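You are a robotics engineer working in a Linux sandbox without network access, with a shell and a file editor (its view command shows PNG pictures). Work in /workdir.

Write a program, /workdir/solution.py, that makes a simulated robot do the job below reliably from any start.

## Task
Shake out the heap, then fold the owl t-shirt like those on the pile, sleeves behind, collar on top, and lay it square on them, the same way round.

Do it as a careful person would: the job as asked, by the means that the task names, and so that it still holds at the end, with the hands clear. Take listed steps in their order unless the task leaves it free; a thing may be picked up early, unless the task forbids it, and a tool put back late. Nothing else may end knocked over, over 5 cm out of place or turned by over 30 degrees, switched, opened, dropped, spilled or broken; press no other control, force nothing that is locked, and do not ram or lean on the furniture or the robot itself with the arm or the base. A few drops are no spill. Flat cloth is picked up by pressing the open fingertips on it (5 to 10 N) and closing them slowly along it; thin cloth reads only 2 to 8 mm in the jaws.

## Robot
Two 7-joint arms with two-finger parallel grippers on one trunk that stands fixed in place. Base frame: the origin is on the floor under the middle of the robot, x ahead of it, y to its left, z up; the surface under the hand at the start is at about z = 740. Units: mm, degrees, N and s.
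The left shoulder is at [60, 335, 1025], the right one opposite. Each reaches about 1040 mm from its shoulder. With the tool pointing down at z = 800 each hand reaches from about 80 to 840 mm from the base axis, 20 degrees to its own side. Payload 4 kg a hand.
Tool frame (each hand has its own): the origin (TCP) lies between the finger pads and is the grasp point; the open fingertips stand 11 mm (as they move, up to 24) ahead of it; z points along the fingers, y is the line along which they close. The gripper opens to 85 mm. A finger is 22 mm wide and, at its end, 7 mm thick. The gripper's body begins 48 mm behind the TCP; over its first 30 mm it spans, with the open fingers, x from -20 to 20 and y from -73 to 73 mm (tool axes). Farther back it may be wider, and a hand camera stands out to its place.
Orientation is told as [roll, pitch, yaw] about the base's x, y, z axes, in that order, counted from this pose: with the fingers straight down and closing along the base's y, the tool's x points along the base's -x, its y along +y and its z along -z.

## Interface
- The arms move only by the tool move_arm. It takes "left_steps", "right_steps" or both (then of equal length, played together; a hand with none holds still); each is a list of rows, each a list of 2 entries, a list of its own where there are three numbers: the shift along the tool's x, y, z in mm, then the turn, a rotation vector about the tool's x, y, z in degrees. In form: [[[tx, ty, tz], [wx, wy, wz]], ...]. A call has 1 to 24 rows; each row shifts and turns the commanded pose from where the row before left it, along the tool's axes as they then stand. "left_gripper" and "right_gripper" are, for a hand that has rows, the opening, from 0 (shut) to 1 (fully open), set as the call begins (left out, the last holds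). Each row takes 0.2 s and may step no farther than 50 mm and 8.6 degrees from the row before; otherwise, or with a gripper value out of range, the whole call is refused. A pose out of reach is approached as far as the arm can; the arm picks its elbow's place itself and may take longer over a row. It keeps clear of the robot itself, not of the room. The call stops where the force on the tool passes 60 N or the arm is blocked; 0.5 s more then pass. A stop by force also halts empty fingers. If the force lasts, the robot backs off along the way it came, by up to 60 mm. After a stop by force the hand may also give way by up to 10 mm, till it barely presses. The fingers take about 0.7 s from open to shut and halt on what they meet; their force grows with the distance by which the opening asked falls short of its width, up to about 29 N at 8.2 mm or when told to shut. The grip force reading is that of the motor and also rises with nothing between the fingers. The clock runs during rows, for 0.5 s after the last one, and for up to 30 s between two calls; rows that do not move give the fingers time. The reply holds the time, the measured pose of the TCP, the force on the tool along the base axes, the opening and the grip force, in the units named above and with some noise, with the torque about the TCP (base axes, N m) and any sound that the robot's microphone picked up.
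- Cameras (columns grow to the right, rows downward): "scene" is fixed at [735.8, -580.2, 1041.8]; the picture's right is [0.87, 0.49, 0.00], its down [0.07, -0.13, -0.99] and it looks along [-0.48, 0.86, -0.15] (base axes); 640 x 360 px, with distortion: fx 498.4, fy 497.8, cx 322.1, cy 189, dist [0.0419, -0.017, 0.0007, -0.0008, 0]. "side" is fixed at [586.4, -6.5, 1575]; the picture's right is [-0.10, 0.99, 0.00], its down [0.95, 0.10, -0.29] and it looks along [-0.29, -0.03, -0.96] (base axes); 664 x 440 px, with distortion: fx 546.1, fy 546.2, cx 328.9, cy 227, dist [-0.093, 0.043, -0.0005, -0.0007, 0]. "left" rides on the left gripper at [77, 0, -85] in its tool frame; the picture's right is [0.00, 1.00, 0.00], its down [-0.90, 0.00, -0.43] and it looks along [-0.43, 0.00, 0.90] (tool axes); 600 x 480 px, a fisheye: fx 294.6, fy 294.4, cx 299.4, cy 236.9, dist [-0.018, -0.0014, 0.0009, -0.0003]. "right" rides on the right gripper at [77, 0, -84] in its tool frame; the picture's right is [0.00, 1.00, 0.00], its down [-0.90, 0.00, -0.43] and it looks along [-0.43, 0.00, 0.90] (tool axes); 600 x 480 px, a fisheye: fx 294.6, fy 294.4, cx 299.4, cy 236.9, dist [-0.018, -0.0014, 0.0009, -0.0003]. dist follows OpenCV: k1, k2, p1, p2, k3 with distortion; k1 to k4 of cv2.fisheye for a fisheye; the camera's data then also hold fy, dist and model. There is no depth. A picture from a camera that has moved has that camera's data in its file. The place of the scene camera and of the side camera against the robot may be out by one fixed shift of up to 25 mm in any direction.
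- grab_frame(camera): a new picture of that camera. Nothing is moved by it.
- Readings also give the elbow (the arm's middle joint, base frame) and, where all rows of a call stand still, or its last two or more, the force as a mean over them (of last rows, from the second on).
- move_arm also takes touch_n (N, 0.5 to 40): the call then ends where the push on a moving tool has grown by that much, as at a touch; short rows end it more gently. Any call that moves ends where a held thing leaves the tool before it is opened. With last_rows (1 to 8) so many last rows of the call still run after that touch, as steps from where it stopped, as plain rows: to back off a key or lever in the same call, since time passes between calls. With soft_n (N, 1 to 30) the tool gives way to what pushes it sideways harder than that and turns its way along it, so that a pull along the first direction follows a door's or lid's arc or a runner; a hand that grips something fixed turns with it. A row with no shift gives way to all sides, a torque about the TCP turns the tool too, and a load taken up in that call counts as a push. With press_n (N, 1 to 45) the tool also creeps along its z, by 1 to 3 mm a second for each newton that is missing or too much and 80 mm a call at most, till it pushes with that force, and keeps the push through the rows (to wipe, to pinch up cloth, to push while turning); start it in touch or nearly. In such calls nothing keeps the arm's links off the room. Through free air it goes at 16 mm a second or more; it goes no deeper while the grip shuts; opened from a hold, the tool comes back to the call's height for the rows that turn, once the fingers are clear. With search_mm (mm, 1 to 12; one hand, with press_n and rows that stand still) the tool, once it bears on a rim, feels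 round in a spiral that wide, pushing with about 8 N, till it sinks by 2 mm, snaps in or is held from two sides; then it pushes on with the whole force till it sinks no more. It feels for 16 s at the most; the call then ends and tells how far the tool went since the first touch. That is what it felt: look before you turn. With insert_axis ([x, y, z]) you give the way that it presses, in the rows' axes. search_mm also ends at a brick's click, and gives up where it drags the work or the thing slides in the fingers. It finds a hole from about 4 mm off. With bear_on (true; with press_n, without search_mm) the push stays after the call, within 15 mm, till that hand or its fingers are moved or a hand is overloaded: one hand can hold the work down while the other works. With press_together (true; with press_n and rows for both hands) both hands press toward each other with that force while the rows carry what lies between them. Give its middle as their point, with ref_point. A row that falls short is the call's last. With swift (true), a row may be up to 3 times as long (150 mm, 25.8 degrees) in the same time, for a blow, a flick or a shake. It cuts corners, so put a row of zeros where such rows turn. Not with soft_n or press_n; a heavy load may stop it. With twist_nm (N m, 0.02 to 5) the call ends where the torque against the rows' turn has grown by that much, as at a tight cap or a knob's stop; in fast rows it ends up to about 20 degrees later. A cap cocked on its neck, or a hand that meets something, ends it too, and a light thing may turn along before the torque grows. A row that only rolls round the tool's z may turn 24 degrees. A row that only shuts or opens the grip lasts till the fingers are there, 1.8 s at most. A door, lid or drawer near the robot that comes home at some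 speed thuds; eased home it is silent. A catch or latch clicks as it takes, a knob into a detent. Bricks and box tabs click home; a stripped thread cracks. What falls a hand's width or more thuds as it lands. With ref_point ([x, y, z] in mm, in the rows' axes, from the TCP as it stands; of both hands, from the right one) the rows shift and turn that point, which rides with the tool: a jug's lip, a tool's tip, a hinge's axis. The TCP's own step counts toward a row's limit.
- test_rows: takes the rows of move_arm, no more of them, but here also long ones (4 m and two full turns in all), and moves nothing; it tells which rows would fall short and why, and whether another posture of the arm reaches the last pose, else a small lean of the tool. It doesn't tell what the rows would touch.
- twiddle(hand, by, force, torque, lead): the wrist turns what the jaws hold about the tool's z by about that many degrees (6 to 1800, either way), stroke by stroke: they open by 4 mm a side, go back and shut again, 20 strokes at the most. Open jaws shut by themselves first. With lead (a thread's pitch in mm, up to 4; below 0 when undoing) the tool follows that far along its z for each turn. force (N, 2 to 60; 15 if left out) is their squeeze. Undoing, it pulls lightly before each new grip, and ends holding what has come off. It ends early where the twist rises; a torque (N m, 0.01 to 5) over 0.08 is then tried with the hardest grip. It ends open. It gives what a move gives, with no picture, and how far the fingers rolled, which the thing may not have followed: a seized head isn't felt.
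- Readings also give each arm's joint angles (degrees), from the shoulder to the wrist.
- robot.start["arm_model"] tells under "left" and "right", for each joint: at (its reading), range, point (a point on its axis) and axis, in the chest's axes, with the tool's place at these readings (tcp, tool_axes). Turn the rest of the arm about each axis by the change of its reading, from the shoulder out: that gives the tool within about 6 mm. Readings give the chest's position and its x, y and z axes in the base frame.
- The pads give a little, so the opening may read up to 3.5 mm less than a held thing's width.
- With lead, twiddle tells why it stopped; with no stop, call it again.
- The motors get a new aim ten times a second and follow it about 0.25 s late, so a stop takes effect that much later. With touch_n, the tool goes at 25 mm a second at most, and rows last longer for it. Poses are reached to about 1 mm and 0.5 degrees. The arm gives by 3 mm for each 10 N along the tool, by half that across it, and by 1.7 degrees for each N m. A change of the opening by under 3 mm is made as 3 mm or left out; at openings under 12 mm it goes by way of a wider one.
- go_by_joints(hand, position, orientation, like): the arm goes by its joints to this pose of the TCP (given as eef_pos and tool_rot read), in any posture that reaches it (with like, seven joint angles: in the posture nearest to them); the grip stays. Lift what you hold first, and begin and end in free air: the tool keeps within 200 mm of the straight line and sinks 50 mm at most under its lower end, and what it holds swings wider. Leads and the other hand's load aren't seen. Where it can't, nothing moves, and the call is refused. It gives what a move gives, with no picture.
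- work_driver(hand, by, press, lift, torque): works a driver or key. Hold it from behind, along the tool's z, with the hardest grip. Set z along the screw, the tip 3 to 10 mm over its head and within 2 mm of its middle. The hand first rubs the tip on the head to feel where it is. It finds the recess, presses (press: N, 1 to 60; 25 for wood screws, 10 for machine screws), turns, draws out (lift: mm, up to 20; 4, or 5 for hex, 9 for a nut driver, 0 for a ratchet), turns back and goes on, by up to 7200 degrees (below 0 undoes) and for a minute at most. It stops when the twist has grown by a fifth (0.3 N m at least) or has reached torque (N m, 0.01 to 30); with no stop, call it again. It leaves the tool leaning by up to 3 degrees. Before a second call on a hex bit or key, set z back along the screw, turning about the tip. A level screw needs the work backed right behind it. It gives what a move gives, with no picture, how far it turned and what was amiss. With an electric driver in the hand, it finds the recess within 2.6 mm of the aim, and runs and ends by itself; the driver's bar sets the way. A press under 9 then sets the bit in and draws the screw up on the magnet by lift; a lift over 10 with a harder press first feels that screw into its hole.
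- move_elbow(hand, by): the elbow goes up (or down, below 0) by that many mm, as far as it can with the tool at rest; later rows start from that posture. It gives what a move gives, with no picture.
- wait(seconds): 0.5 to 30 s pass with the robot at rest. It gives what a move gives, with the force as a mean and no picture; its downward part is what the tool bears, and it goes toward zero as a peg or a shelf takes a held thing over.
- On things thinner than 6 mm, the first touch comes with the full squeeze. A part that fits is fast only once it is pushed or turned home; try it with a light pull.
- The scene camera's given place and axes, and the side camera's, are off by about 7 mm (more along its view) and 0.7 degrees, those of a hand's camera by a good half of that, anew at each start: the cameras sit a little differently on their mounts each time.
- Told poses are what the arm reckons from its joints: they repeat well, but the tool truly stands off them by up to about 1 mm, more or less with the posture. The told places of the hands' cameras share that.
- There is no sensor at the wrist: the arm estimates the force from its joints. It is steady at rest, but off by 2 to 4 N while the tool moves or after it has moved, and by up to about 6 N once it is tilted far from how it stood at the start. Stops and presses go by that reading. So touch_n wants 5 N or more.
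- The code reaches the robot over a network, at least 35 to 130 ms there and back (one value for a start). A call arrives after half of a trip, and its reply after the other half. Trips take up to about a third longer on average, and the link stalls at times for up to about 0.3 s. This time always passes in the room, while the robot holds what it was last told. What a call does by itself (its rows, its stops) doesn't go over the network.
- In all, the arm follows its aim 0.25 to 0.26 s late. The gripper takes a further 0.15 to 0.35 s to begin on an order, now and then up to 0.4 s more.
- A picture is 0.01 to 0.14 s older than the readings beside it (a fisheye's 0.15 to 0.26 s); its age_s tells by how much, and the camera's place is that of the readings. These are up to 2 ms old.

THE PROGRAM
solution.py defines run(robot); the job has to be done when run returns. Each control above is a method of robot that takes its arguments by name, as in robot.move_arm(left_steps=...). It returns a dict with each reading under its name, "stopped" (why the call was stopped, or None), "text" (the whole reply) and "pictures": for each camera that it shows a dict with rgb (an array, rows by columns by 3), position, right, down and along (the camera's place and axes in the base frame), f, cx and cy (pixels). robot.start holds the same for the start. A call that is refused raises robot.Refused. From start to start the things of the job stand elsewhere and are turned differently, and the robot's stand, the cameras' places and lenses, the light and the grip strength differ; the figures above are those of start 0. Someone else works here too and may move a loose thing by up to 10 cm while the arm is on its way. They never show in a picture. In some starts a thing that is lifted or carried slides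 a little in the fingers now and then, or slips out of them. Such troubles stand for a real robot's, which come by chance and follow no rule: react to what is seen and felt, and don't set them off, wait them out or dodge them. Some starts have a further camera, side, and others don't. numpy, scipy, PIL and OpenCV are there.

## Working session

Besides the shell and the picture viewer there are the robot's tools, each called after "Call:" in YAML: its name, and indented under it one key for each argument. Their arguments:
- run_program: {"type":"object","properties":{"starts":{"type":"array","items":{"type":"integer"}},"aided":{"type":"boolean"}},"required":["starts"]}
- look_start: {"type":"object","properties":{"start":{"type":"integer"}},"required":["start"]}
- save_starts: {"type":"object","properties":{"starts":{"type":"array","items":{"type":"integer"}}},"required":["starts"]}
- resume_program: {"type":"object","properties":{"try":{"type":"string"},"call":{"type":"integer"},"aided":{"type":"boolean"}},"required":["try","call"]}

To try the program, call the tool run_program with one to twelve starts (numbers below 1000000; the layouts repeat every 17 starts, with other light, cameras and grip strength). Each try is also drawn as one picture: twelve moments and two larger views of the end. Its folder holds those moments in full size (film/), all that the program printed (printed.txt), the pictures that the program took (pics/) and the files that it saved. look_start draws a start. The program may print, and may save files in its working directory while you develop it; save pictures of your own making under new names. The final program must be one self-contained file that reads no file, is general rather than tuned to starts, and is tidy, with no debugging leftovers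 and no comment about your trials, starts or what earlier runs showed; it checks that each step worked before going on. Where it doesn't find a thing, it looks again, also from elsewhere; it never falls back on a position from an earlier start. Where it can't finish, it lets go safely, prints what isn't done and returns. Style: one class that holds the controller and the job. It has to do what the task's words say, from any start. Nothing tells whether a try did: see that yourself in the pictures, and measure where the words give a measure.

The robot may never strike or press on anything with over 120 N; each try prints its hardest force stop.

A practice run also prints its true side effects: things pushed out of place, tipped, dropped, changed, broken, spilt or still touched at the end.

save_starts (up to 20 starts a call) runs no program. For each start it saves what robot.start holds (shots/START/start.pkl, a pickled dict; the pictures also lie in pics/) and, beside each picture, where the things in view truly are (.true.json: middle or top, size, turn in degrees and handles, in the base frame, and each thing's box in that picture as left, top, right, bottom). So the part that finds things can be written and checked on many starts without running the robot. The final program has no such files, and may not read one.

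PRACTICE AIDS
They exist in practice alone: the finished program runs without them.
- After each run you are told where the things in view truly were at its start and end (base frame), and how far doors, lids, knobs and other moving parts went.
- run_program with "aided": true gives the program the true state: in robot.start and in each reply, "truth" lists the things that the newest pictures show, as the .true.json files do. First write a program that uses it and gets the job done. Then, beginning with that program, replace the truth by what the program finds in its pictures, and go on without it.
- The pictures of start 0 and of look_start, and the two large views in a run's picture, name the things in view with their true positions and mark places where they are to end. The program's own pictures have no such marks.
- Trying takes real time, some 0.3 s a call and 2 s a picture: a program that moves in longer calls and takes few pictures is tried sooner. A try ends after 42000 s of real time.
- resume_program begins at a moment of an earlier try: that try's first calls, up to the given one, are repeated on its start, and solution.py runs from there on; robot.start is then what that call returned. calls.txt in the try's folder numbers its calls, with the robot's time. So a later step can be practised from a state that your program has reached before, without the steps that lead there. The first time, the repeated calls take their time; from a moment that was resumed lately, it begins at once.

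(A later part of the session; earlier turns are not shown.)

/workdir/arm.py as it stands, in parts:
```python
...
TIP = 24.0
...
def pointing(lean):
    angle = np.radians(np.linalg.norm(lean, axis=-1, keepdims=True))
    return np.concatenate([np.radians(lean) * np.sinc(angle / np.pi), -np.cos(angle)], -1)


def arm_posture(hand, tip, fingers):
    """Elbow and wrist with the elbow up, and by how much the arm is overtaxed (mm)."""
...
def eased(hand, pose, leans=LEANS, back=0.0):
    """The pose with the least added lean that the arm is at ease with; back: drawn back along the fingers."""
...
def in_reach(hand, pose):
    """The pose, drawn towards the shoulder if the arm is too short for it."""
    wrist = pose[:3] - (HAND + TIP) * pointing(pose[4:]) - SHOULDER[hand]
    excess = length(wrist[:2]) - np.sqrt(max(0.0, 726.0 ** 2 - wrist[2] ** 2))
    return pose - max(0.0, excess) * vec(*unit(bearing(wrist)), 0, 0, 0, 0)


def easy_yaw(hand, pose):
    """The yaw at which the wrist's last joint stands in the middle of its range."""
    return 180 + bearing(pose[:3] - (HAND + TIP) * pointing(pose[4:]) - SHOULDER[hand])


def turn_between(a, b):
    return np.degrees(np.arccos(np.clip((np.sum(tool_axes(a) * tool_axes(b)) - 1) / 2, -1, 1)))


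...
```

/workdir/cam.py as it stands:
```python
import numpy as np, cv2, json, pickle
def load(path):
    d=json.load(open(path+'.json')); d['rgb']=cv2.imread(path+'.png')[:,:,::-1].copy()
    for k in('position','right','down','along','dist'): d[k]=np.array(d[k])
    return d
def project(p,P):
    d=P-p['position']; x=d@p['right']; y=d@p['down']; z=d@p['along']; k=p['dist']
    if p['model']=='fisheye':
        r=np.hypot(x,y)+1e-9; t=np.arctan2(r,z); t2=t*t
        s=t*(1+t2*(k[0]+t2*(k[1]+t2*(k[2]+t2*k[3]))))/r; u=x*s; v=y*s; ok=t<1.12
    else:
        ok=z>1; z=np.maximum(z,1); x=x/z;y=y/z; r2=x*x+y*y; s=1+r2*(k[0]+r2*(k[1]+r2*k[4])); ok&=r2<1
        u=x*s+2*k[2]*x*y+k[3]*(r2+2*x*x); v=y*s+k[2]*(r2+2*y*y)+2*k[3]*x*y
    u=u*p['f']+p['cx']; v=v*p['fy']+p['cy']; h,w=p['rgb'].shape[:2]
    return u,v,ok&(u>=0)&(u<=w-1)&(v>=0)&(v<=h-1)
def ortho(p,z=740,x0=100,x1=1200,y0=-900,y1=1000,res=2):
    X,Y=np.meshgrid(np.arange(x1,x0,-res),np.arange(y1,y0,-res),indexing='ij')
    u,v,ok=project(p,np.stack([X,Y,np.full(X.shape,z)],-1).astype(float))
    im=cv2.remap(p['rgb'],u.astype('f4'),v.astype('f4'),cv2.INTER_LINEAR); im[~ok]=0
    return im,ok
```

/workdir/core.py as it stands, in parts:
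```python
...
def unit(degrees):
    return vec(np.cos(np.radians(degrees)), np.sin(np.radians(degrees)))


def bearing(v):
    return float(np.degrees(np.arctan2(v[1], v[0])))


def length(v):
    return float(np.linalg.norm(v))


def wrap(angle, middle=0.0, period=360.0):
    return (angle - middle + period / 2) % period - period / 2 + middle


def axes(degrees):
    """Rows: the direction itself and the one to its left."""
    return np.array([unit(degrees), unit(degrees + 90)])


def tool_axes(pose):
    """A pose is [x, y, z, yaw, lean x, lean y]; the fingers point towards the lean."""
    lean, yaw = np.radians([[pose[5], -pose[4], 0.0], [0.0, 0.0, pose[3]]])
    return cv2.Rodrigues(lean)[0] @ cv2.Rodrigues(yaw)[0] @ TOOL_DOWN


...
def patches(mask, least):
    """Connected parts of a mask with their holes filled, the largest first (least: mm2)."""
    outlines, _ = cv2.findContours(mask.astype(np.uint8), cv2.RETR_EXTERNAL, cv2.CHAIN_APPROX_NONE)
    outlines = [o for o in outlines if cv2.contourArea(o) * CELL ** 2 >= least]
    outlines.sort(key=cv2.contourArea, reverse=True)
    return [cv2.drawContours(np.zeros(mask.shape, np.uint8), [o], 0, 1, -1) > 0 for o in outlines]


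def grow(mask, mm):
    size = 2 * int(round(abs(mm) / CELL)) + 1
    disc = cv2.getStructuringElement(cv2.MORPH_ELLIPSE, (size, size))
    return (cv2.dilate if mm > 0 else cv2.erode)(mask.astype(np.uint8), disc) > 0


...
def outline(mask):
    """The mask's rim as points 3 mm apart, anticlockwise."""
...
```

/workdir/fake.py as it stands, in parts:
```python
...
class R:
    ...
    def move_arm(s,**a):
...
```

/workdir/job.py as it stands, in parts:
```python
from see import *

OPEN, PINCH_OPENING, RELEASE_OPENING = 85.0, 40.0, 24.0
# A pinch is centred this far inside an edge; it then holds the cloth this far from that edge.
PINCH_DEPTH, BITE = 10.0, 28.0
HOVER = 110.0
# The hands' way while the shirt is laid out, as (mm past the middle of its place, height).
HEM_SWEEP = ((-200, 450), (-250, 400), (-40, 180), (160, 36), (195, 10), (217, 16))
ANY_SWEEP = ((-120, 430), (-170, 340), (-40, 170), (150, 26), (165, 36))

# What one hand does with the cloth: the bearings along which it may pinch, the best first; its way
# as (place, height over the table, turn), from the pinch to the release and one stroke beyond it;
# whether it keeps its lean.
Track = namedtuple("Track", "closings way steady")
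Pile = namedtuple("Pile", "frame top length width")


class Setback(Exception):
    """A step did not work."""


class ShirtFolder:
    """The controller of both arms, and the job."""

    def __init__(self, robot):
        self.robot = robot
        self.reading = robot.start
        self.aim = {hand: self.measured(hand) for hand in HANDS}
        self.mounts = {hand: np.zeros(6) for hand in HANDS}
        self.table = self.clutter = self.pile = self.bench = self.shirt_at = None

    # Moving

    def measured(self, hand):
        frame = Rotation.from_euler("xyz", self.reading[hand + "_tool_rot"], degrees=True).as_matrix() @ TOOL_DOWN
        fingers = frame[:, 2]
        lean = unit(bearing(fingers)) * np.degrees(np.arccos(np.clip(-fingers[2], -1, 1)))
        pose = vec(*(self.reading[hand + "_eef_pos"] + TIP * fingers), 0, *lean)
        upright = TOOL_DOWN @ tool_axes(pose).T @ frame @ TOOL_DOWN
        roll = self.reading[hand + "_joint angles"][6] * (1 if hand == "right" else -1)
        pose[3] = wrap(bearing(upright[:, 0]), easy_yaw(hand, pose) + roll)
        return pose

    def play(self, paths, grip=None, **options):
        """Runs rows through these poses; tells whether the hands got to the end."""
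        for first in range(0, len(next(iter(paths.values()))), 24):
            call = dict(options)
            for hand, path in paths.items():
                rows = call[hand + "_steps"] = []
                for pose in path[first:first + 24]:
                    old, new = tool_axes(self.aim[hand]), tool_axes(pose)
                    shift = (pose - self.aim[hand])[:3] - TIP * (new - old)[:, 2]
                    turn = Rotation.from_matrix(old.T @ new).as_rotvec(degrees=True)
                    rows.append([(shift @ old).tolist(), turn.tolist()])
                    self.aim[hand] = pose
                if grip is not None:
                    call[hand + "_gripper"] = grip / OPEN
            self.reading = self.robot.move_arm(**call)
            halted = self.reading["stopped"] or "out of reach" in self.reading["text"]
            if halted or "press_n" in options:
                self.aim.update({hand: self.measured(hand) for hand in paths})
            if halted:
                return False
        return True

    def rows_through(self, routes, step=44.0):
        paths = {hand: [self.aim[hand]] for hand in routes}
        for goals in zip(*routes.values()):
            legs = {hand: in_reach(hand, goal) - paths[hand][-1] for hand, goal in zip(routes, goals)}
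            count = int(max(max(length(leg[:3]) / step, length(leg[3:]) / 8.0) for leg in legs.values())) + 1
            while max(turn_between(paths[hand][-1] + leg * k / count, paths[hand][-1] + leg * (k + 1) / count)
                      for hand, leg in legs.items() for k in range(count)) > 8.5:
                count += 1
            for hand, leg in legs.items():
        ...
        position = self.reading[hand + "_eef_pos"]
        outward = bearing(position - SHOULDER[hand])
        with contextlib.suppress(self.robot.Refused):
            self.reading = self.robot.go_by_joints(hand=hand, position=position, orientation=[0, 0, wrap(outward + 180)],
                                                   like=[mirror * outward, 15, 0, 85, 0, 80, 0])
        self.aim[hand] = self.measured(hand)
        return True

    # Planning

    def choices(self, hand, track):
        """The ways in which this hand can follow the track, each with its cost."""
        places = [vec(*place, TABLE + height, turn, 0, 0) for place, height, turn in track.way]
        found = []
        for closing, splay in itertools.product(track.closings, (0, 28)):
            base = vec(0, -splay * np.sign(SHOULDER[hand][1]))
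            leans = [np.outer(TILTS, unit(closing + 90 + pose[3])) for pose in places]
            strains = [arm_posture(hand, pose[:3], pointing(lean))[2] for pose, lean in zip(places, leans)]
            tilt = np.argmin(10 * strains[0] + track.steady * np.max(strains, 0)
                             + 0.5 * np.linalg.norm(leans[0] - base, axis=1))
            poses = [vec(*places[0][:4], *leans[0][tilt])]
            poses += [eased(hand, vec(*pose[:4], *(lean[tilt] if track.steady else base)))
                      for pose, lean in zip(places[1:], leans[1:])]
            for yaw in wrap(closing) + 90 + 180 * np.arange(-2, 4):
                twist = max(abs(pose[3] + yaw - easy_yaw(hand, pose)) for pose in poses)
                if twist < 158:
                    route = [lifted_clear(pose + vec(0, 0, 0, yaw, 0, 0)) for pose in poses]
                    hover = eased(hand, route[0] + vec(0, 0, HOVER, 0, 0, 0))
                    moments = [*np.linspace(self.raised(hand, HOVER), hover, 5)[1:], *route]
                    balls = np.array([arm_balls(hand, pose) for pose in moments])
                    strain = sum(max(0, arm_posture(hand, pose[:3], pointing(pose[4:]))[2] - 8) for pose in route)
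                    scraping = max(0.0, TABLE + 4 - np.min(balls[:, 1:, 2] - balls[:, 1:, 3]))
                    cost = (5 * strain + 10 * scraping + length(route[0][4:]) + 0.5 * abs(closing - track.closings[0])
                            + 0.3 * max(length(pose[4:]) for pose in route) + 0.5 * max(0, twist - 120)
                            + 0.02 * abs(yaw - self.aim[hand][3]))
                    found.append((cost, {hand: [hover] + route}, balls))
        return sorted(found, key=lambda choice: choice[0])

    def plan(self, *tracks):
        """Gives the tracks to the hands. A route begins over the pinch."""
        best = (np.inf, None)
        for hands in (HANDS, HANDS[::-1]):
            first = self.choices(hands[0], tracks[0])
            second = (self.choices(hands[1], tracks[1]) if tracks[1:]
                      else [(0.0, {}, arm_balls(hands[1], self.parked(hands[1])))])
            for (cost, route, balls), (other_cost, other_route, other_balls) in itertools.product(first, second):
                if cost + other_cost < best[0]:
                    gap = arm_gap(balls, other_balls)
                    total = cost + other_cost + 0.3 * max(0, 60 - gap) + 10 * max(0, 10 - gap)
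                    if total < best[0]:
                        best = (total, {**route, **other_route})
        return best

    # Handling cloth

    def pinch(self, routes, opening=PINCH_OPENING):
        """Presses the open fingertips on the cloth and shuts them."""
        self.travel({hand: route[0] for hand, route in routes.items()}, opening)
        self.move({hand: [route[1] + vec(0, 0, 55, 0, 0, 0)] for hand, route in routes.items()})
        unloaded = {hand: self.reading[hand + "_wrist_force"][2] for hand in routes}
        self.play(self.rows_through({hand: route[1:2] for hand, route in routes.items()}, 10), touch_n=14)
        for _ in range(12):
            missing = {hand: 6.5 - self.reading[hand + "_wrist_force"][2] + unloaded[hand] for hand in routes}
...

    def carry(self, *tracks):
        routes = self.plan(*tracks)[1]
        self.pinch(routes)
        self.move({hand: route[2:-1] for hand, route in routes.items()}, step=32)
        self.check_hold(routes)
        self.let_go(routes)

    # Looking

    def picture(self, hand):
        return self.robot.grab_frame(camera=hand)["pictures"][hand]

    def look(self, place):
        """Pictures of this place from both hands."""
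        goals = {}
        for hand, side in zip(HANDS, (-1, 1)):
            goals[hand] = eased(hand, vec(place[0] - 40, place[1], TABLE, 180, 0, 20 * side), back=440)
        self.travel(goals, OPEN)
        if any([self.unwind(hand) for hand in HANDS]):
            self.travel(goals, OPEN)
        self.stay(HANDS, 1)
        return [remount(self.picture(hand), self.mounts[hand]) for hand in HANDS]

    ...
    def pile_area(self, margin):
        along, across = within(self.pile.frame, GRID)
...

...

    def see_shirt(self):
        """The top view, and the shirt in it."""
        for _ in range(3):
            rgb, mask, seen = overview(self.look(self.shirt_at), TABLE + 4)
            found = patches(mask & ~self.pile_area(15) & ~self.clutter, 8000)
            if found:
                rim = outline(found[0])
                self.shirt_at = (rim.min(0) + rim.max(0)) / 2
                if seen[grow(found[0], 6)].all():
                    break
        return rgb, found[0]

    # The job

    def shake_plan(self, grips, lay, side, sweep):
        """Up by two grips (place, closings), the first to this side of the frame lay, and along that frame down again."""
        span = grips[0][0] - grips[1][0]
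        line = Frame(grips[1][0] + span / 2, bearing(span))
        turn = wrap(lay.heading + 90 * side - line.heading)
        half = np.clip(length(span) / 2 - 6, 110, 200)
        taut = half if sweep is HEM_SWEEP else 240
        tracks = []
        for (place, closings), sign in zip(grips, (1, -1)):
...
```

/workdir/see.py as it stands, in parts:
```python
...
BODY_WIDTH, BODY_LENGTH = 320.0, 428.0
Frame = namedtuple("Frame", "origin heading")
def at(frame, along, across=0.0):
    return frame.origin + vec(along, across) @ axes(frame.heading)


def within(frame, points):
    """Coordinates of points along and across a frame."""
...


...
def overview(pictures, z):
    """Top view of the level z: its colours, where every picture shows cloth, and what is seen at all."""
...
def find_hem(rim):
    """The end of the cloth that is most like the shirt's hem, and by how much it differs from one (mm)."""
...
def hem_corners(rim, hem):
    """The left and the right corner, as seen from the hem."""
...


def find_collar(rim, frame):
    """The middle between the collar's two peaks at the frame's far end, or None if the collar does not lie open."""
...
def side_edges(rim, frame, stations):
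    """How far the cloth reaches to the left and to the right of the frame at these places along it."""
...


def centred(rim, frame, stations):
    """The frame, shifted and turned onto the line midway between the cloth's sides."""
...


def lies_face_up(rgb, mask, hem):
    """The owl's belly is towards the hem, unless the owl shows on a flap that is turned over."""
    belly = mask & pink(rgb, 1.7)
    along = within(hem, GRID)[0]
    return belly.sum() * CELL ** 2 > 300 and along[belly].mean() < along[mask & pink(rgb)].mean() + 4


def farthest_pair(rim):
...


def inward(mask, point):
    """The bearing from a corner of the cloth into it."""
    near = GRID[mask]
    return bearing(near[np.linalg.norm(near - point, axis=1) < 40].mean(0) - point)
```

```bash
cd /workdir && cp job.py job_010.py && python - <<'EOF'
src=open('job.py').read()
head,rest=src.split("    # Moving\n")
moving,rest=rest.split("    # Planning\n")
planning,rest=rest.split("    # Handling cloth\n")
handling,rest=rest.split("    # Looking\n")
looking,job=rest.split("    # The job\n")

head='''from see import *

OPEN, PINCH_OPENING, RELEASE_OPENING = 85.0, 40.0, 24.0
# A pinch is centred this far inside an edge; it then holds the cloth this far from that edge.
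PINCH_DEPTH, BITE = 10.0, 28.0
HOVER, STROKE = 110.0, 32.0
# The hands' way while the shirt is laid out, as (mm past the middle of its place, height).
HEM_SWEEP = ((-200, 450), (-250, 400), (-40, 180), (160, 36), (195, 10), (217, 16))
ANY_SWEEP = ((-120, 430), (-170, 340), (-40, 170), (150, 26), (165, 36))
ATTEMPTS = 4

# What one hand does with the cloth: the bearings along which it may pinch, the best first; its way,
# from the pinch to the release and one stroke beyond it; whether it keeps its lean.
Track = namedtuple("Track", "closings way steady")
Waypoint = namedtuple("Waypoint", "place height turn lean", defaults=(0.0, (0.0, 0.0)))
Pile = namedtuple("Pile", "frame top length width")


class Setback(Exception):
    """A step did not work."""


class ShirtFolder:
    """The controller of both arms, and the job."""

    def __init__(self, robot):
        self.robot = robot
        self.reading = robot.start
        self.aim = {hand: self.measured(hand) for hand in HANDS}
        self.mounts = {hand: np.zeros(6) for hand in HANDS}
        self.table = self.clutter = self.pile = self.bench = self.shirt_at = None
        self.on_pile = False

'''
moving='''
    def measured(self, hand):
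        frame = Rotation.from_euler("xyz", self.reading[hand + "_tool_rot"], degrees=True).as_matrix() @ TOOL_DOWN
        fingers = frame[:, 2]
        lean = unit(bearing(fingers)) * np.degrees(np.arccos(np.clip(-fingers[2], -1, 1)))
        pose = vec(*(self.reading[hand + "_eef_pos"] + TIP * fingers), 0, *lean)
        upright = TOOL_DOWN @ tool_axes(pose).T @ frame @ TOOL_DOWN
        roll = self.reading[hand + "_joint angles"][6] * (1 if hand == "right" else -1)
        pose[3] = wrap(bearing(upright[:, 0]), easy_yaw(hand, pose) + roll)
        return pose

    def play(self, paths, grip=None, **options):
        """Runs rows through these poses; tells whether the hands got to the end."""
        arrived = True
        for first in range(0, len(next(iter(paths.values()))), 24):
            call = dict(options)
            for hand, path in paths.items():
                rows = call[hand + "_steps"] = []
                for pose in path[first:first + 24]:
                    old, new = tool_axes(self.aim[hand]), tool_axes(pose)
                    shift = (pose - self.aim[hand])[:3] - TIP * (new - old)[:, 2]
                    turn = Rotation.from_matrix(old.T @ new).as_rotvec(degrees=True)
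                    rows.append([(shift @ old).tolist(), turn.tolist()])
                    self.aim[hand] = pose
                if grip is not None:
                    call[hand + "_gripper"] = grip / OPEN
            try:
                self.reading = self.robot.move_arm(**call)
                arrived = not (self.reading["stopped"] or "out of reach" in self.reading["text"])
            except self.robot.Refused:
                arrived = False
            if not arrived:
                break
        self.aim.update({hand: self.measured(hand) for hand in paths})
        return arrived

    def rows_through(self, routes, step=44.0):
        paths = {hand: [self.aim[hand]] for hand in routes}
        for goals in zip(*routes.values()):
            legs = {hand: in_reach(hand, goal) - paths[hand][-1] for hand, goal in zip(routes, goals)}
            count = int(max(max(length(leg[:3]) / step, length(leg[3:]) / 8.0) for leg in legs.values())) + 1
            while max(turn_between(paths[hand][-1] + leg * k / count, paths[hand][-1] + leg * (k + 1) / count)
                      for hand, leg in legs.items() for k in range(count)) > 8.5:
                count += 1
            for hand, leg in legs.items():
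                paths[hand] += list(paths[hand][-1] + np.linspace(0, leg, count + 1)[1:])
        return {hand: [in_reach(hand, pose) for pose in path[1:]] for hand, path in paths.items()}

    def move(self, routes, grip=None, step=44.0):
        if not self.play(self.rows_through(routes, step), grip):
            raise Setback("an arm was stopped on its way")

    def stay(self, hands, rows, grip=None):
        self.play({hand: [self.aim[hand]] * rows for hand in hands}, grip)

    def raised(self, hand, height):
        pose = self.aim[hand].copy()
        pose[2] = max(pose[2], TABLE + height)
        return eased(hand, pose) if pose[2] > self.aim[hand][2] else pose

    def parked(self, hand):
        pose = vec(450, 1.6 * SHOULDER[hand][1], TABLE + 310, 0, 0, 0)
        pose[3] = np.clip(self.aim[hand][3], easy_yaw(hand, pose) - 100, easy_yaw(hand, pose) + 100)
        return pose

    def travel(self, goals, grip):
        """Takes empty hands to these poses, well above the table; a hand without one gets out of the way."""
        self.move({hand: [self.raised(hand, HOVER), goals[hand] if hand in goals else self.parked(hand)]
                   for hand in HANDS}, grip)

    def wound_up(self, hand):
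        """Has the shoulder turned round, the elbow sunk or the wrist turned over?"""
        pose, joints = self.aim[hand], self.reading[hand + "_joint angles"]
        elbow = arm_posture(hand, pose[:3], pointing(pose[4:]))[0]
        return abs(joints[0]) > 125 or joints[5] < 0 or self.reading[hand + "_elbow"][2] < elbow[2] - 120

    def unwind(self, hand):
        """Brings an arm back to its easy posture, with the other one out of its way."""
        self.play(self.rows_through({other: [self.raised(other, 250), self.parked(other)]
                                     for other in HANDS if other != hand}))
        self.play(self.rows_through({hand: [self.raised(hand, 250)]}))
        position = self.parked(hand)[:3]
        outward = bearing(position - SHOULDER[hand])
        joints = [-np.sign(SHOULDER[hand][1]) * outward, 18, 0, 88, 0, 74, 0]
        with contextlib.suppress(self.robot.Refused):
            self.reading = self.robot.go_by_joints(hand=hand, position=position.tolist(),
                                                   orientation=[0, 0, wrap(outward + 180)], like=joints)
        self.aim[hand] = self.measured(hand)

'''
planning=planning.replace('''        places = [vec(*place, TABLE + height, turn, 0, 0) for place, height, turn in track.way]
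''','''        places = [vec(*point.place, TABLE + point.height, point.turn, *point.lean) for point in track.way]
''').replace("poses += [eased(hand, vec(*pose[:4], *(lean[tilt] if track.steady else base)))","poses += [eased(hand, pose + vec(0, 0, 0, 0, *(lean[tilt] if track.steady else base)))").replace('''        """Gives the tracks to the hands. A route begins over the pinch."""''','''        """Gives the tracks to the hands: the cost, and for each hand a route that begins over the pinch."""''').replace("best = (np.inf, None)","best = (np.inf, {})")
handling='''
    def pinch(self, routes, opening=PINCH_OPENING, thickest=25):
        """Presses the open fingertips on the cloth and shuts them."""
        if not routes:
            raise Setback("the hands cannot get at the shirt")
        self.travel({hand: route[0] for hand, route in routes.items()}, opening)
        self.move({hand: [route[1] + vec(0, 0, thickest + 30, 0, 0, 0)] for hand, route in routes.items()})
        unloaded = {hand: self.reading[hand + "_wrist_force"][2] for hand in routes}
        self.play(self.rows_through({hand: route[1:2] for hand, route in routes.items()}, 10), touch_n=14)
        for _ in range(12):
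            missing = {hand: 6.5 - self.reading[hand + "_wrist_force"][2] + unloaded[hand] for hand in routes}
            if max(map(abs, missing.values())) < 2.5:
                break
            self.move({hand: [self.aim[hand] - vec(0, 0, np.clip(0.45 * force, -6, 3), 0, 0, 0)]
                       for hand, force in missing.items()})
        if any(self.aim[hand][2] > route[1][2] + thickest for hand, route in routes.items()):
            raise Setback("something is in the way of a pinch")
        self.stay(routes, 1, grip=0)
        self.check_hold(routes)

    def holds(self, hand):
        return 0.6 < self.reading[hand + "_width"] < RELEASE_OPENING - 3

    def check_hold(self, hands):
        for hand in hands:
            if not self.holds(hand):
                raise Setback(f"there is no cloth in the {hand} hand")

    def let_go(self, routes):
        """Opens the hands a little and strokes on, which lays the pinched edge flat."""
        self.stay(routes, 1, grip=RELEASE_OPENING)
        self.move({hand: [route[-1], eased(hand, route[-1] + vec(0, 0, 60, 0, 0, 0))]
                   for hand, route in routes.items()}, step=20)

    def carry(self, *tracks):
        routes = self.plan(*tracks)[1]
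        self.pinch(routes)
        self.move({hand: route[2:-1] for hand, route in routes.items()}, step=32)
        self.check_hold(routes)
        self.let_go(routes)

    def put_down(self):
        """After a setback: lowers what hangs from the hands onto the work place, lets go and withdraws."""
        hanging = [hand for hand in HANDS if self.holds(hand) and self.aim[hand][2] > TABLE + 130]
        if hanging:
            self.play(self.rows_through({hand: [self.raised(hand, 350), self.parked(hand) if hand not in hanging
                                                else self.raised(hand, 350)] for hand in HANDS}))
            shift = self.bench.origin - np.mean([self.aim[hand][:2] for hand in hanging], 0)
            self.play(self.rows_through({hand: [eased(hand, vec(*(self.aim[hand][:2] + shift), z, self.aim[hand][3], 0, 0))
                                                for z in (self.aim[hand][2], TABLE + 70)] for hand in hanging}))
            self.shirt_at, self.on_pile = self.bench.origin, False
        self.stay(HANDS, 1, grip=PINCH_OPENING)
        self.play(self.rows_through({hand: [self.raised(hand, 200)] for hand in HANDS}))

    def persist(self, step):
        """Tries a step, which begins with a look, up to three times."""
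        for _ in range(2):
            try:
                return step()
            except Setback:
                self.put_down()
        return step()

'''
looking=looking.replace('''        self.travel(goals, OPEN)
        if any([self.unwind(hand) for hand in HANDS]):
            self.travel(goals, OPEN)
''','''        with contextlib.suppress(Setback):
            self.travel(goals, OPEN)
        for hand in filter(self.wound_up, HANDS):
            self.unwind(hand)
        if any(length((self.aim[hand] - goals[hand])[:3]) > 40 for hand in HANDS):
            self.travel(goals, OPEN)
''')
looking=looking[:looking.index("    def see_shirt")]+'''    def see_shirt(self):
        """The top view, and the shirt in it."""
        elsewhere = [at(self.bench, 0, aside) for aside in (0, 300, -300)]
        for _ in range(5):
            rgb, mask, seen = overview(self.look(self.shirt_at), TABLE + 4)
            found = patches(mask & ~self.pile_area(15) & ~self.clutter, 12000)
            if found:
                rim = outline(found[0])
                looked_at, self.shirt_at = self.shirt_at, (rim.min(0) + rim.max(0)) / 2
                if seen[grow(found[0], 6)].all() or length(looked_at - self.shirt_at) < 25:
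                    return rgb, found[0]
            elif elsewhere:
                self.shirt_at = elsewhere.pop(0)
        raise Setback("the shirt is not to be seen")

    def see_body(self, body):
        """The shirt's outline, and this frame moved to where the collar now is."""
        rim = outline(self.see_shirt()[1])
        neck = find_collar(rim, body)
        return rim, body if neck is None else Frame(neck, body.heading)

'''
open('job.py','w').write(head+"    # Moving\n"+moving+"    # Planning\n"+planning+"    # Handling cloth\n"+handling+"    # Looking\n"+looking+"#JOB\n")
EOF
python - <<'EOF'
p='/workdir/job.py'; s=open(p).read()
s=s.replace("#JOB\n",'''    # Shaking out

    def shake_plan(self, grips, lay, side, sweep):
        """Up by two grips (place, closings), the first to this side of the frame lay, and down along that frame."""
        span = grips[0][0] - grips[1][0]
        line = Frame(grips[1][0] + span / 2, bearing(span))
        turn = wrap(lay.heading + 90 * side - line.heading)
        half = np.clip(length(span) / 2 - 6, 110, 200)
        taut = half if sweep is HEM_SWEEP else 240
        tracks = []
        for (place, closings), sign in zip(grips, (1, -1)):
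            way = [Waypoint(place, 2), Waypoint(place, 90)]
            for share, rise in ((0.25, 0.5), (0.5, 0.75), (0.75, 0.92), (1, 1)):
                centre = line.origin + share * (at(lay, sweep[0][0]) - line.origin)
                way.append(Waypoint(centre + sign * half * unit(line.heading + share * turn),
                                    rise * sweep[0][1], share * turn))
            way += [Waypoint(at(lay, u, sign * side * taut), z, turn) for u, z in sweep[:-1]]
            way.append(Waypoint(at(lay, sweep[-1][0], sign * side * (taut + STROKE)), sweep[-1][1], turn))
            tracks.append(Track(closings, way, False))
        return (*self.plan(*tracks), taut)

    def sideways_plan(self, grips, sweep, sides=(1, -1)):
        """Leaves the shirt crosswise with its hem between the arms, so that it can then be turned either way."""
        sense = (-1 if sweep is HEM_SWEEP else 1) * np.sign(self.bench.origin[1] + 1)
        plans = []
        for angle in (90, 115, 65):
            lay = Frame(at(self.bench, -40), self.bench.heading + sense * angle)
            plans += [self.shake_plan(grips, lay, side, sweep) for side in sides]
            best = min(plans, key=lambda plan: plan[0])
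            if best[0] < 250:
                break
        return best

    def shake_out(self, routes, planned_half):
        """Lifts the shirt by two corners, stretches and shakes it, and draws it out on the table."""
        self.pinch(routes)
        self.move({hand: route[2:7] for hand, route in routes.items()})
        self.check_hold(routes)
        apart = vec(*unit(bearing(self.aim["left"] - self.aim["right"])), 0, 0, 0, 0)
        outward = {"left": apart, "right": -apart}
        wide = {hand: [eased(hand, route[7] + 30 * outward[hand])] for hand, route in routes.items()}
        self.play(self.rows_through(wide, 10), touch_n=5)
        wider = length((self.aim["left"] - self.aim["right"])[:2]) / 2 - planned_half - 4
        routes = {hand: [eased(hand, pose + wider * outward[hand]) for pose in route[7:]]
                  for hand, route in routes.items()}
        self.move({hand: route[:1] for hand, route in routes.items()})
        self.play({hand: [self.aim[hand] - vec(0, 0, dip, 0, 0, 0) for dip in (90, 0, 90, 0, 0)] for hand in HANDS},
                  swift=True)
        self.check_hold(routes)
        self.move({hand: route[1:-1] for hand, route in routes.items()})
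        self.let_go(routes)
        self.shirt_at = self.bench.origin

    def spread(self):
        """Shakes the shirt out till it lies flat on its front; gives its frame, from the collar and away from the hem."""
        pickers = itertools.cycle((farthest_pair, neighbouring_pair))
        for _ in range(12):
            rgb, mask = self.see_shirt()
            rim = outline(mask)
            misfit, hem = find_hem(rim)
            if misfit > 45:
                plan = self.sideways_plan(corner_grips(mask, next(pickers)(rim)), ANY_SWEEP)
            elif lies_face_up(rgb, mask, hem):
                grips = corner_grips(mask, cuffs(rim, hem))
                plan = self.shake_plan(grips, Frame(at(self.bench, -20), self.bench.heading + 180), -1, ANY_SWEEP)
                if plan[0] > 500:
                    plan = self.sideways_plan(grips, ANY_SWEEP, (-1,))
            else:
                body = flat_body(rim, hem)
                if body and abs(wrap(body.heading - self.bench.heading + 180)) < 30:
                    return rim, body
                grips = [(corner + vec(12, -side * 8) @ axes(hem.heading), hem.heading - side * vec(90, 70, 50, 30, 10))
                         for corner, side in zip(hem_corners(rim, hem), (1, -1))]
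                plan = self.shake_plan(grips, self.bench, -1, HEM_SWEEP)
                if plan[0] > 500:
                    plan = self.sideways_plan(grips, HEM_SWEEP, (-1,))
            try:
                self.shake_out(*plan[1:])
            except Setback:
                self.put_down()
        raise Setback("the shirt does not lie flat")

    # Folding

    def fold_edge(self, rim, body, side, station, crease, shift, landing):
        """Turns this side's edge in, at a place along the body; gives the outline and the frame afterwards."""
        for deeper in (0, 5, 10):
            edge = np.max(side * side_edges(rim, body, [station]))
            try:
                self.carry(turning_over(body, vec(station, side * (edge - PINCH_DEPTH - deeper)),
                                        vec(station + shift, side * (2 * crease - edge + BITE + 8 + deeper)),
                                        vec(90, 70, 110, 50, 130),
                                        max(0.8 * (edge - BITE - crease) + 8, landing + 15), landing))
            except Setback:
                self.put_down()
            rim, body = self.see_body(body)
            if np.max(side * side_edges(rim, body, [station])) < crease + 42:
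                return rim, body
        raise Setback("a side of the shirt does not stay folded")

    def fold_sides(self, rim, body):
        """Folds both sides with their sleeves onto the back; the strip narrows towards the hem."""
        half = self.pile.width / 2
        for side, landing in ((-1, 20), (1, 30)):
            along, across = within(body, rim)
            corner = np.argmax(np.where(along < along.min() + 90, side * across - along, -np.inf))
            rim, body = self.fold_edge(rim, body, side, along[corner] + 18, half - self.V[0], 0, 14)
            rim, body = self.fold_edge(rim, body, side, -112, half - self.V[1], self.V[2], landing)
        return rim, centred(rim, body, np.arange(-280, -50, 20))
    V = (19, 4, 26)

    def fold_hem_up(self, rim, strip):
        """Folds the strip in half; gives the packet's outline and frame."""
        for deeper in (0, 5, 10):
            grips = end_grips(rim, strip, 26, deeper)
            half = (grips[0][0][1] - grips[1][0][1]) / 2
            try:
                self.carry(*[turning_over(strip, place, vec(-place[0] - 2 * self.pile.length - 40, side * half),
                                          closings, 150, 24) for (place, closings), side in zip(grips, (1, -1))])
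            except Setback:
                self.put_down()
            rim, strip = self.see_packet(strip)
            if np.ptp(within(strip, rim)[0]) < BODY_LENGTH - 60:
                return rim, strip
        raise Setback("the hem cannot be picked up")

    def see_packet(self, frame):
        """The folded shirt's outline, and this frame moved to the middle of its collar end."""
        rim = outline(self.see_shirt()[1])
        end = within(frame, rim)[0].max()
        return rim, Frame(at(frame, end, side_edges(rim, frame, end - np.arange(50, 200, 20)).mean()), frame.heading)

    # Laying on the pile

    def lay_on_pile(self, rim, packet, deeper=0):
        """Lifts the packet by its fold and lets it down on the pile, collar first; so the owl comes on top."""
        pile, top = self.pile, self.pile.top - TABLE
        base, mirror = (top, 1) if self.on_pile else (0, -1)
        turn = wrap(pile.frame.heading - packet.heading + 90 - 90 * mirror)
        grips = end_grips(rim, packet, 22, deeper)
        mean_hang = -np.mean([place[0] for place, _ in grips])
        forward, tracks = self.LEAN * unit(pile.frame.heading), []
        for (u, v), closings in grips:
            hang, end = -u, u + mean_hang / 2 + 28
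            way = [Waypoint(at(packet, u + share * hang, v), height) for share, height in
                   ((0, base + 6), (0.15, base + 0.5 * hang), (0.6, base + hang + 10), (0.6, top + hang + 45))]
            way += [Waypoint(at(pile.frame, end + ahead - lean * self.LEAN * 0.6, mirror * v), top + height, turn, lean * forward) for ahead, height, lean in
                    ((hang - 18, hang + 45, 1), (hang - 18, hang + 5, 1), (hang - 40, hang - 35, 1), (0.5 * hang, 0.55 * hang, 0.6),
                     (30, 50, 0), (0, 22, 0), (-45, 26, 0))]
            tracks.append(Track(packet.heading + closings, way, True))
        routes = self.plan(*tracks)[1]
        self.pinch(routes, thickest=40)
        self.move({hand: route[2:6] for hand, route in routes.items()}, step=32)
        self.stay(routes, 7)
        self.check_hold(routes)
        self.on_pile = True
        self.move({hand: route[6:-1] for hand, route in routes.items()}, step=22)
        self.let_go(routes)
    LEAN = 0

    def see_result(self):
        """Pictures from over the pile's two sides and from beyond them."""
        return [picture for aside in (80, -80) for picture in self.look(at(self.pile.frame, -20, aside))]

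    def take_off_pile(self):
        """Lifts the shirt off the pile with one hand and draws it out on the work place."""
        place, top = at(self.pile.frame, 30), self.pile.top - TABLE
        way = [Waypoint(place, top + 4), Waypoint(place, top + 390), Waypoint(at(self.bench, 120), top + 390),
               Waypoint(at(self.bench, 120), 250), Waypoint(at(self.bench, -120), 30), Waypoint(at(self.bench, -130), 40)]
        routes = self.plan(Track(self.pile.frame.heading + vec(90, 45, 135, 0), way, False))[1]
        self.pinch(routes, opening=60, thickest=70)
        self.move({hand: route[2:-1] for hand, route in routes.items()})
        self.check_hold(routes)
        self.let_go(routes)
        self.shirt_at, self.on_pile = self.bench.origin, False
''')
s=s.replace('''class Setback(Exception):''','''def corner_grips(mask, corners):
    """Pinch places at these corners of the cloth, and their closings."""
    closings = [inward(mask, corner) for corner in corners]
    return [(corner + PINCH_DEPTH * unit(closing), closing + vec(0, -22, 22, -45, 45, -60, 60))
            for corner, closing in zip(corners, closings)]


def end_grips(rim, frame, inset, deeper):
    """Pinch places and closings, in the frame, at the end of a folded shape that lies behind its origin."""
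    along, across = within(frame, rim)
    left, right = side_edges(rim, frame, [along.min() + 40])[:, 0]
    half = max((left - right) / 2 - inset, 66)
    grips = []
    for side in (1, -1):
        v = (left + right) / 2 + side * half
        end = np.argmin(along + 3 * np.maximum(0, np.abs(across - v) - 6))
        grips.append((vec(along[end] + 12 + deeper, v), -side * vec(0, 22, 45, 68, 90)))
    return grips


def turning_over(frame, start, end, closings, rise, landing):
    """The track that turns a flap over, from one point of the frame to another."""
    shares = (0, 0.12, 0.45, 0.8, 1, 1 + STROKE / length(end - start))
    heights = (2, 0.55 * rise, rise, 0.55 * rise + landing / 2, landing, landing + 10)
    way = [Waypoint(at(frame, *(start + share * (end - start))), height) for share, height in zip(shares, heights)]
    return Track(frame.heading + closings, way, True)


class Setback(Exception):''')
open(p,'w').write(s)
p='/workdir/see.py'; s=open(p).read()
s=s.replace('''def lies_face_up(''','''def flat_body(rim, hem):
    """The frame of a shirt that lies flat at its full length, from the collar and away from the hem; else None."""
    neck = find_collar(rim, hem)
    if neck is None or length(neck - hem.origin) < BODY_LENGTH - 45:
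        return None
    return Frame(neck, bearing(neck - at(centred(rim, hem, (50, 90, 130)), 90)))


def cuffs(rim, hem):
    """The tips of the left and the right sleeve, as seen from the hem."""
    along, across = within(hem, rim)
    return [rim[np.argmax(side * across + 0.4 * along)] for side in (1, -1)]


def lies_face_up(''')
s=s.replace('''def inward(''','''def neighbouring_pair(rim):
    """The corner that stands out most from the cloth's longest span, and the nearer end of that span."""
    ends = farthest_pair(rim)
    corner = rim[np.argmax(np.abs(within(Frame(ends[0], bearing(ends[1] - ends[0])), rim)[1]))]
    return corner, min(ends, key=lambda end: abs(length(end - corner) - BODY_WIDTH))


def inward(''')
open(p,'w').write(s)
EOF
cat fake.py; python -c "import job"
```

```text
# kinematic dry run with pictures from an earlier run
import sys,glob,pickle
from dev import *
from cam import load
i=int(sys.argv[1])
class R:
    def __init__(s):
        s.start=pickle.load(open(f'shots/{i}/start.pkl','rb')); s.r=dict(s.start); s.k={h:0 for h in HANDS}
    def move_arm(s,**a):
        r=s.r=dict(s.r); r['text']=''; r['stopped']=None
        for h in HANDS:
            if h+'_steps' not in a: continue
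            p=np.array(r[h+'_eef_pos'],float); M=Rotation.from_euler('xyz',r[h+'_tool_rot'],degrees=True).as_matrix()@TOOL_DOWN
            for t,w in a[h+'_steps'][:3 if a.get('touch_n')==5 else 99]:
                assert length(t)<=50*(3 if a.get('swift') else 1) and length(w)<=8.6,(t,w)
                p=p+M@t; M=M@Rotation.from_rotvec(w,degrees=True).as_matrix()
            r[h+'_eef_pos']=p.tolist(); r[h+'_tool_rot']=Rotation.from_matrix(M@TOOL_DOWN).as_euler('xyz',degrees=True).tolist()
            q=D.aim[h]; j=list(r[h+'_joint angles']); j[6]=(q[3]-easy_yaw(h,q))*(1 if h=='right' else -1); r[h+'_joint angles']=j; r[h+'_elbow']=[0,0,1500]; r[h+'_width']=2; r[h+'_wrist_force']=[0,0,max(0,3*(744-q[2]))]
            r['t']=round(r['t']+len(a[h+'_steps'])*.1+.25,1)
        return r
    def grab_frame(s,camera):
        if camera=='scene': return {'pictures':{camera:None}}
        fs=sorted(glob.glob(f'runs/005_start{i}/pics/*_{camera}.png')) or [f'shots/{i}/pics/000_{camera}.png']*2; k=s.k[camera]; s.k[camera]+=1
        return {'pictures':{camera:load(fs[0][:-4])}}
import solution,dev,os,json
th=json.load(open(f'shots/{i}/pics/000_right.true.json'))['things']; t=max([t for t in th if t['name']=='folded t-shirt'],key=lambda t:t['centre'][2])
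def sp(s,p,top): print('owl',p,top); return Pile(Frame(vec(*t['centre'][:2]),t['yaw']+90),788,225,188)
Dev.see_pile=sp
def ss(s,tag=''):
    D.look(D.shirt_at); s.c=getattr(s,'c',0)+1; Z=np.zeros(GRID.shape[:2]+(3,))
    if s.c==1: return Z,np.linalg.norm((GRID-s.shirt_at)@axes(-55).T/(125,90),axis=-1)<1
    f=Frame(at(s.bench,215),s.bench.heading+180) if s.c>2 else Frame(at(s.bench,-40,-180),s.bench.heading+90)
    u,v=within(f,GRID); v=np.abs(v)
    m=(u>0)&(u<428)&(v<160)|(u>250)&(u<390)&(v<210)&(u+v<570)
    m&=u<428-np.maximum(0,v-53)*.5; m&=~((u>413)&(v<45))
    if s.c==2: m&=u<300
    if tag=='side' and getattr(s,'sd',0): m&=v<95
    if tag=='side': s.sd=1
    if tag[:1]=='H': m&=(v<95)&(u>200)
    if tag[:1]=='S': m&=(v<95)&(u<220)
    return Z,m
Dev.see_shirt=ss
import job
job.mount_errors=lambda s:{h:np.zeros(6) for h in HANDS}
job.owl_sightings=lambda p,z:[(vec(500,k,1200),vec(*t['centre'][:2]),0) for k in (0,200)]
old=Dev.__init__
def init(s,r):
    global D; D=s; old(s,r); s.truth=[]; s.snap=lambda *a,**k:None
Dev.__init__=init
solution.run(R())
```

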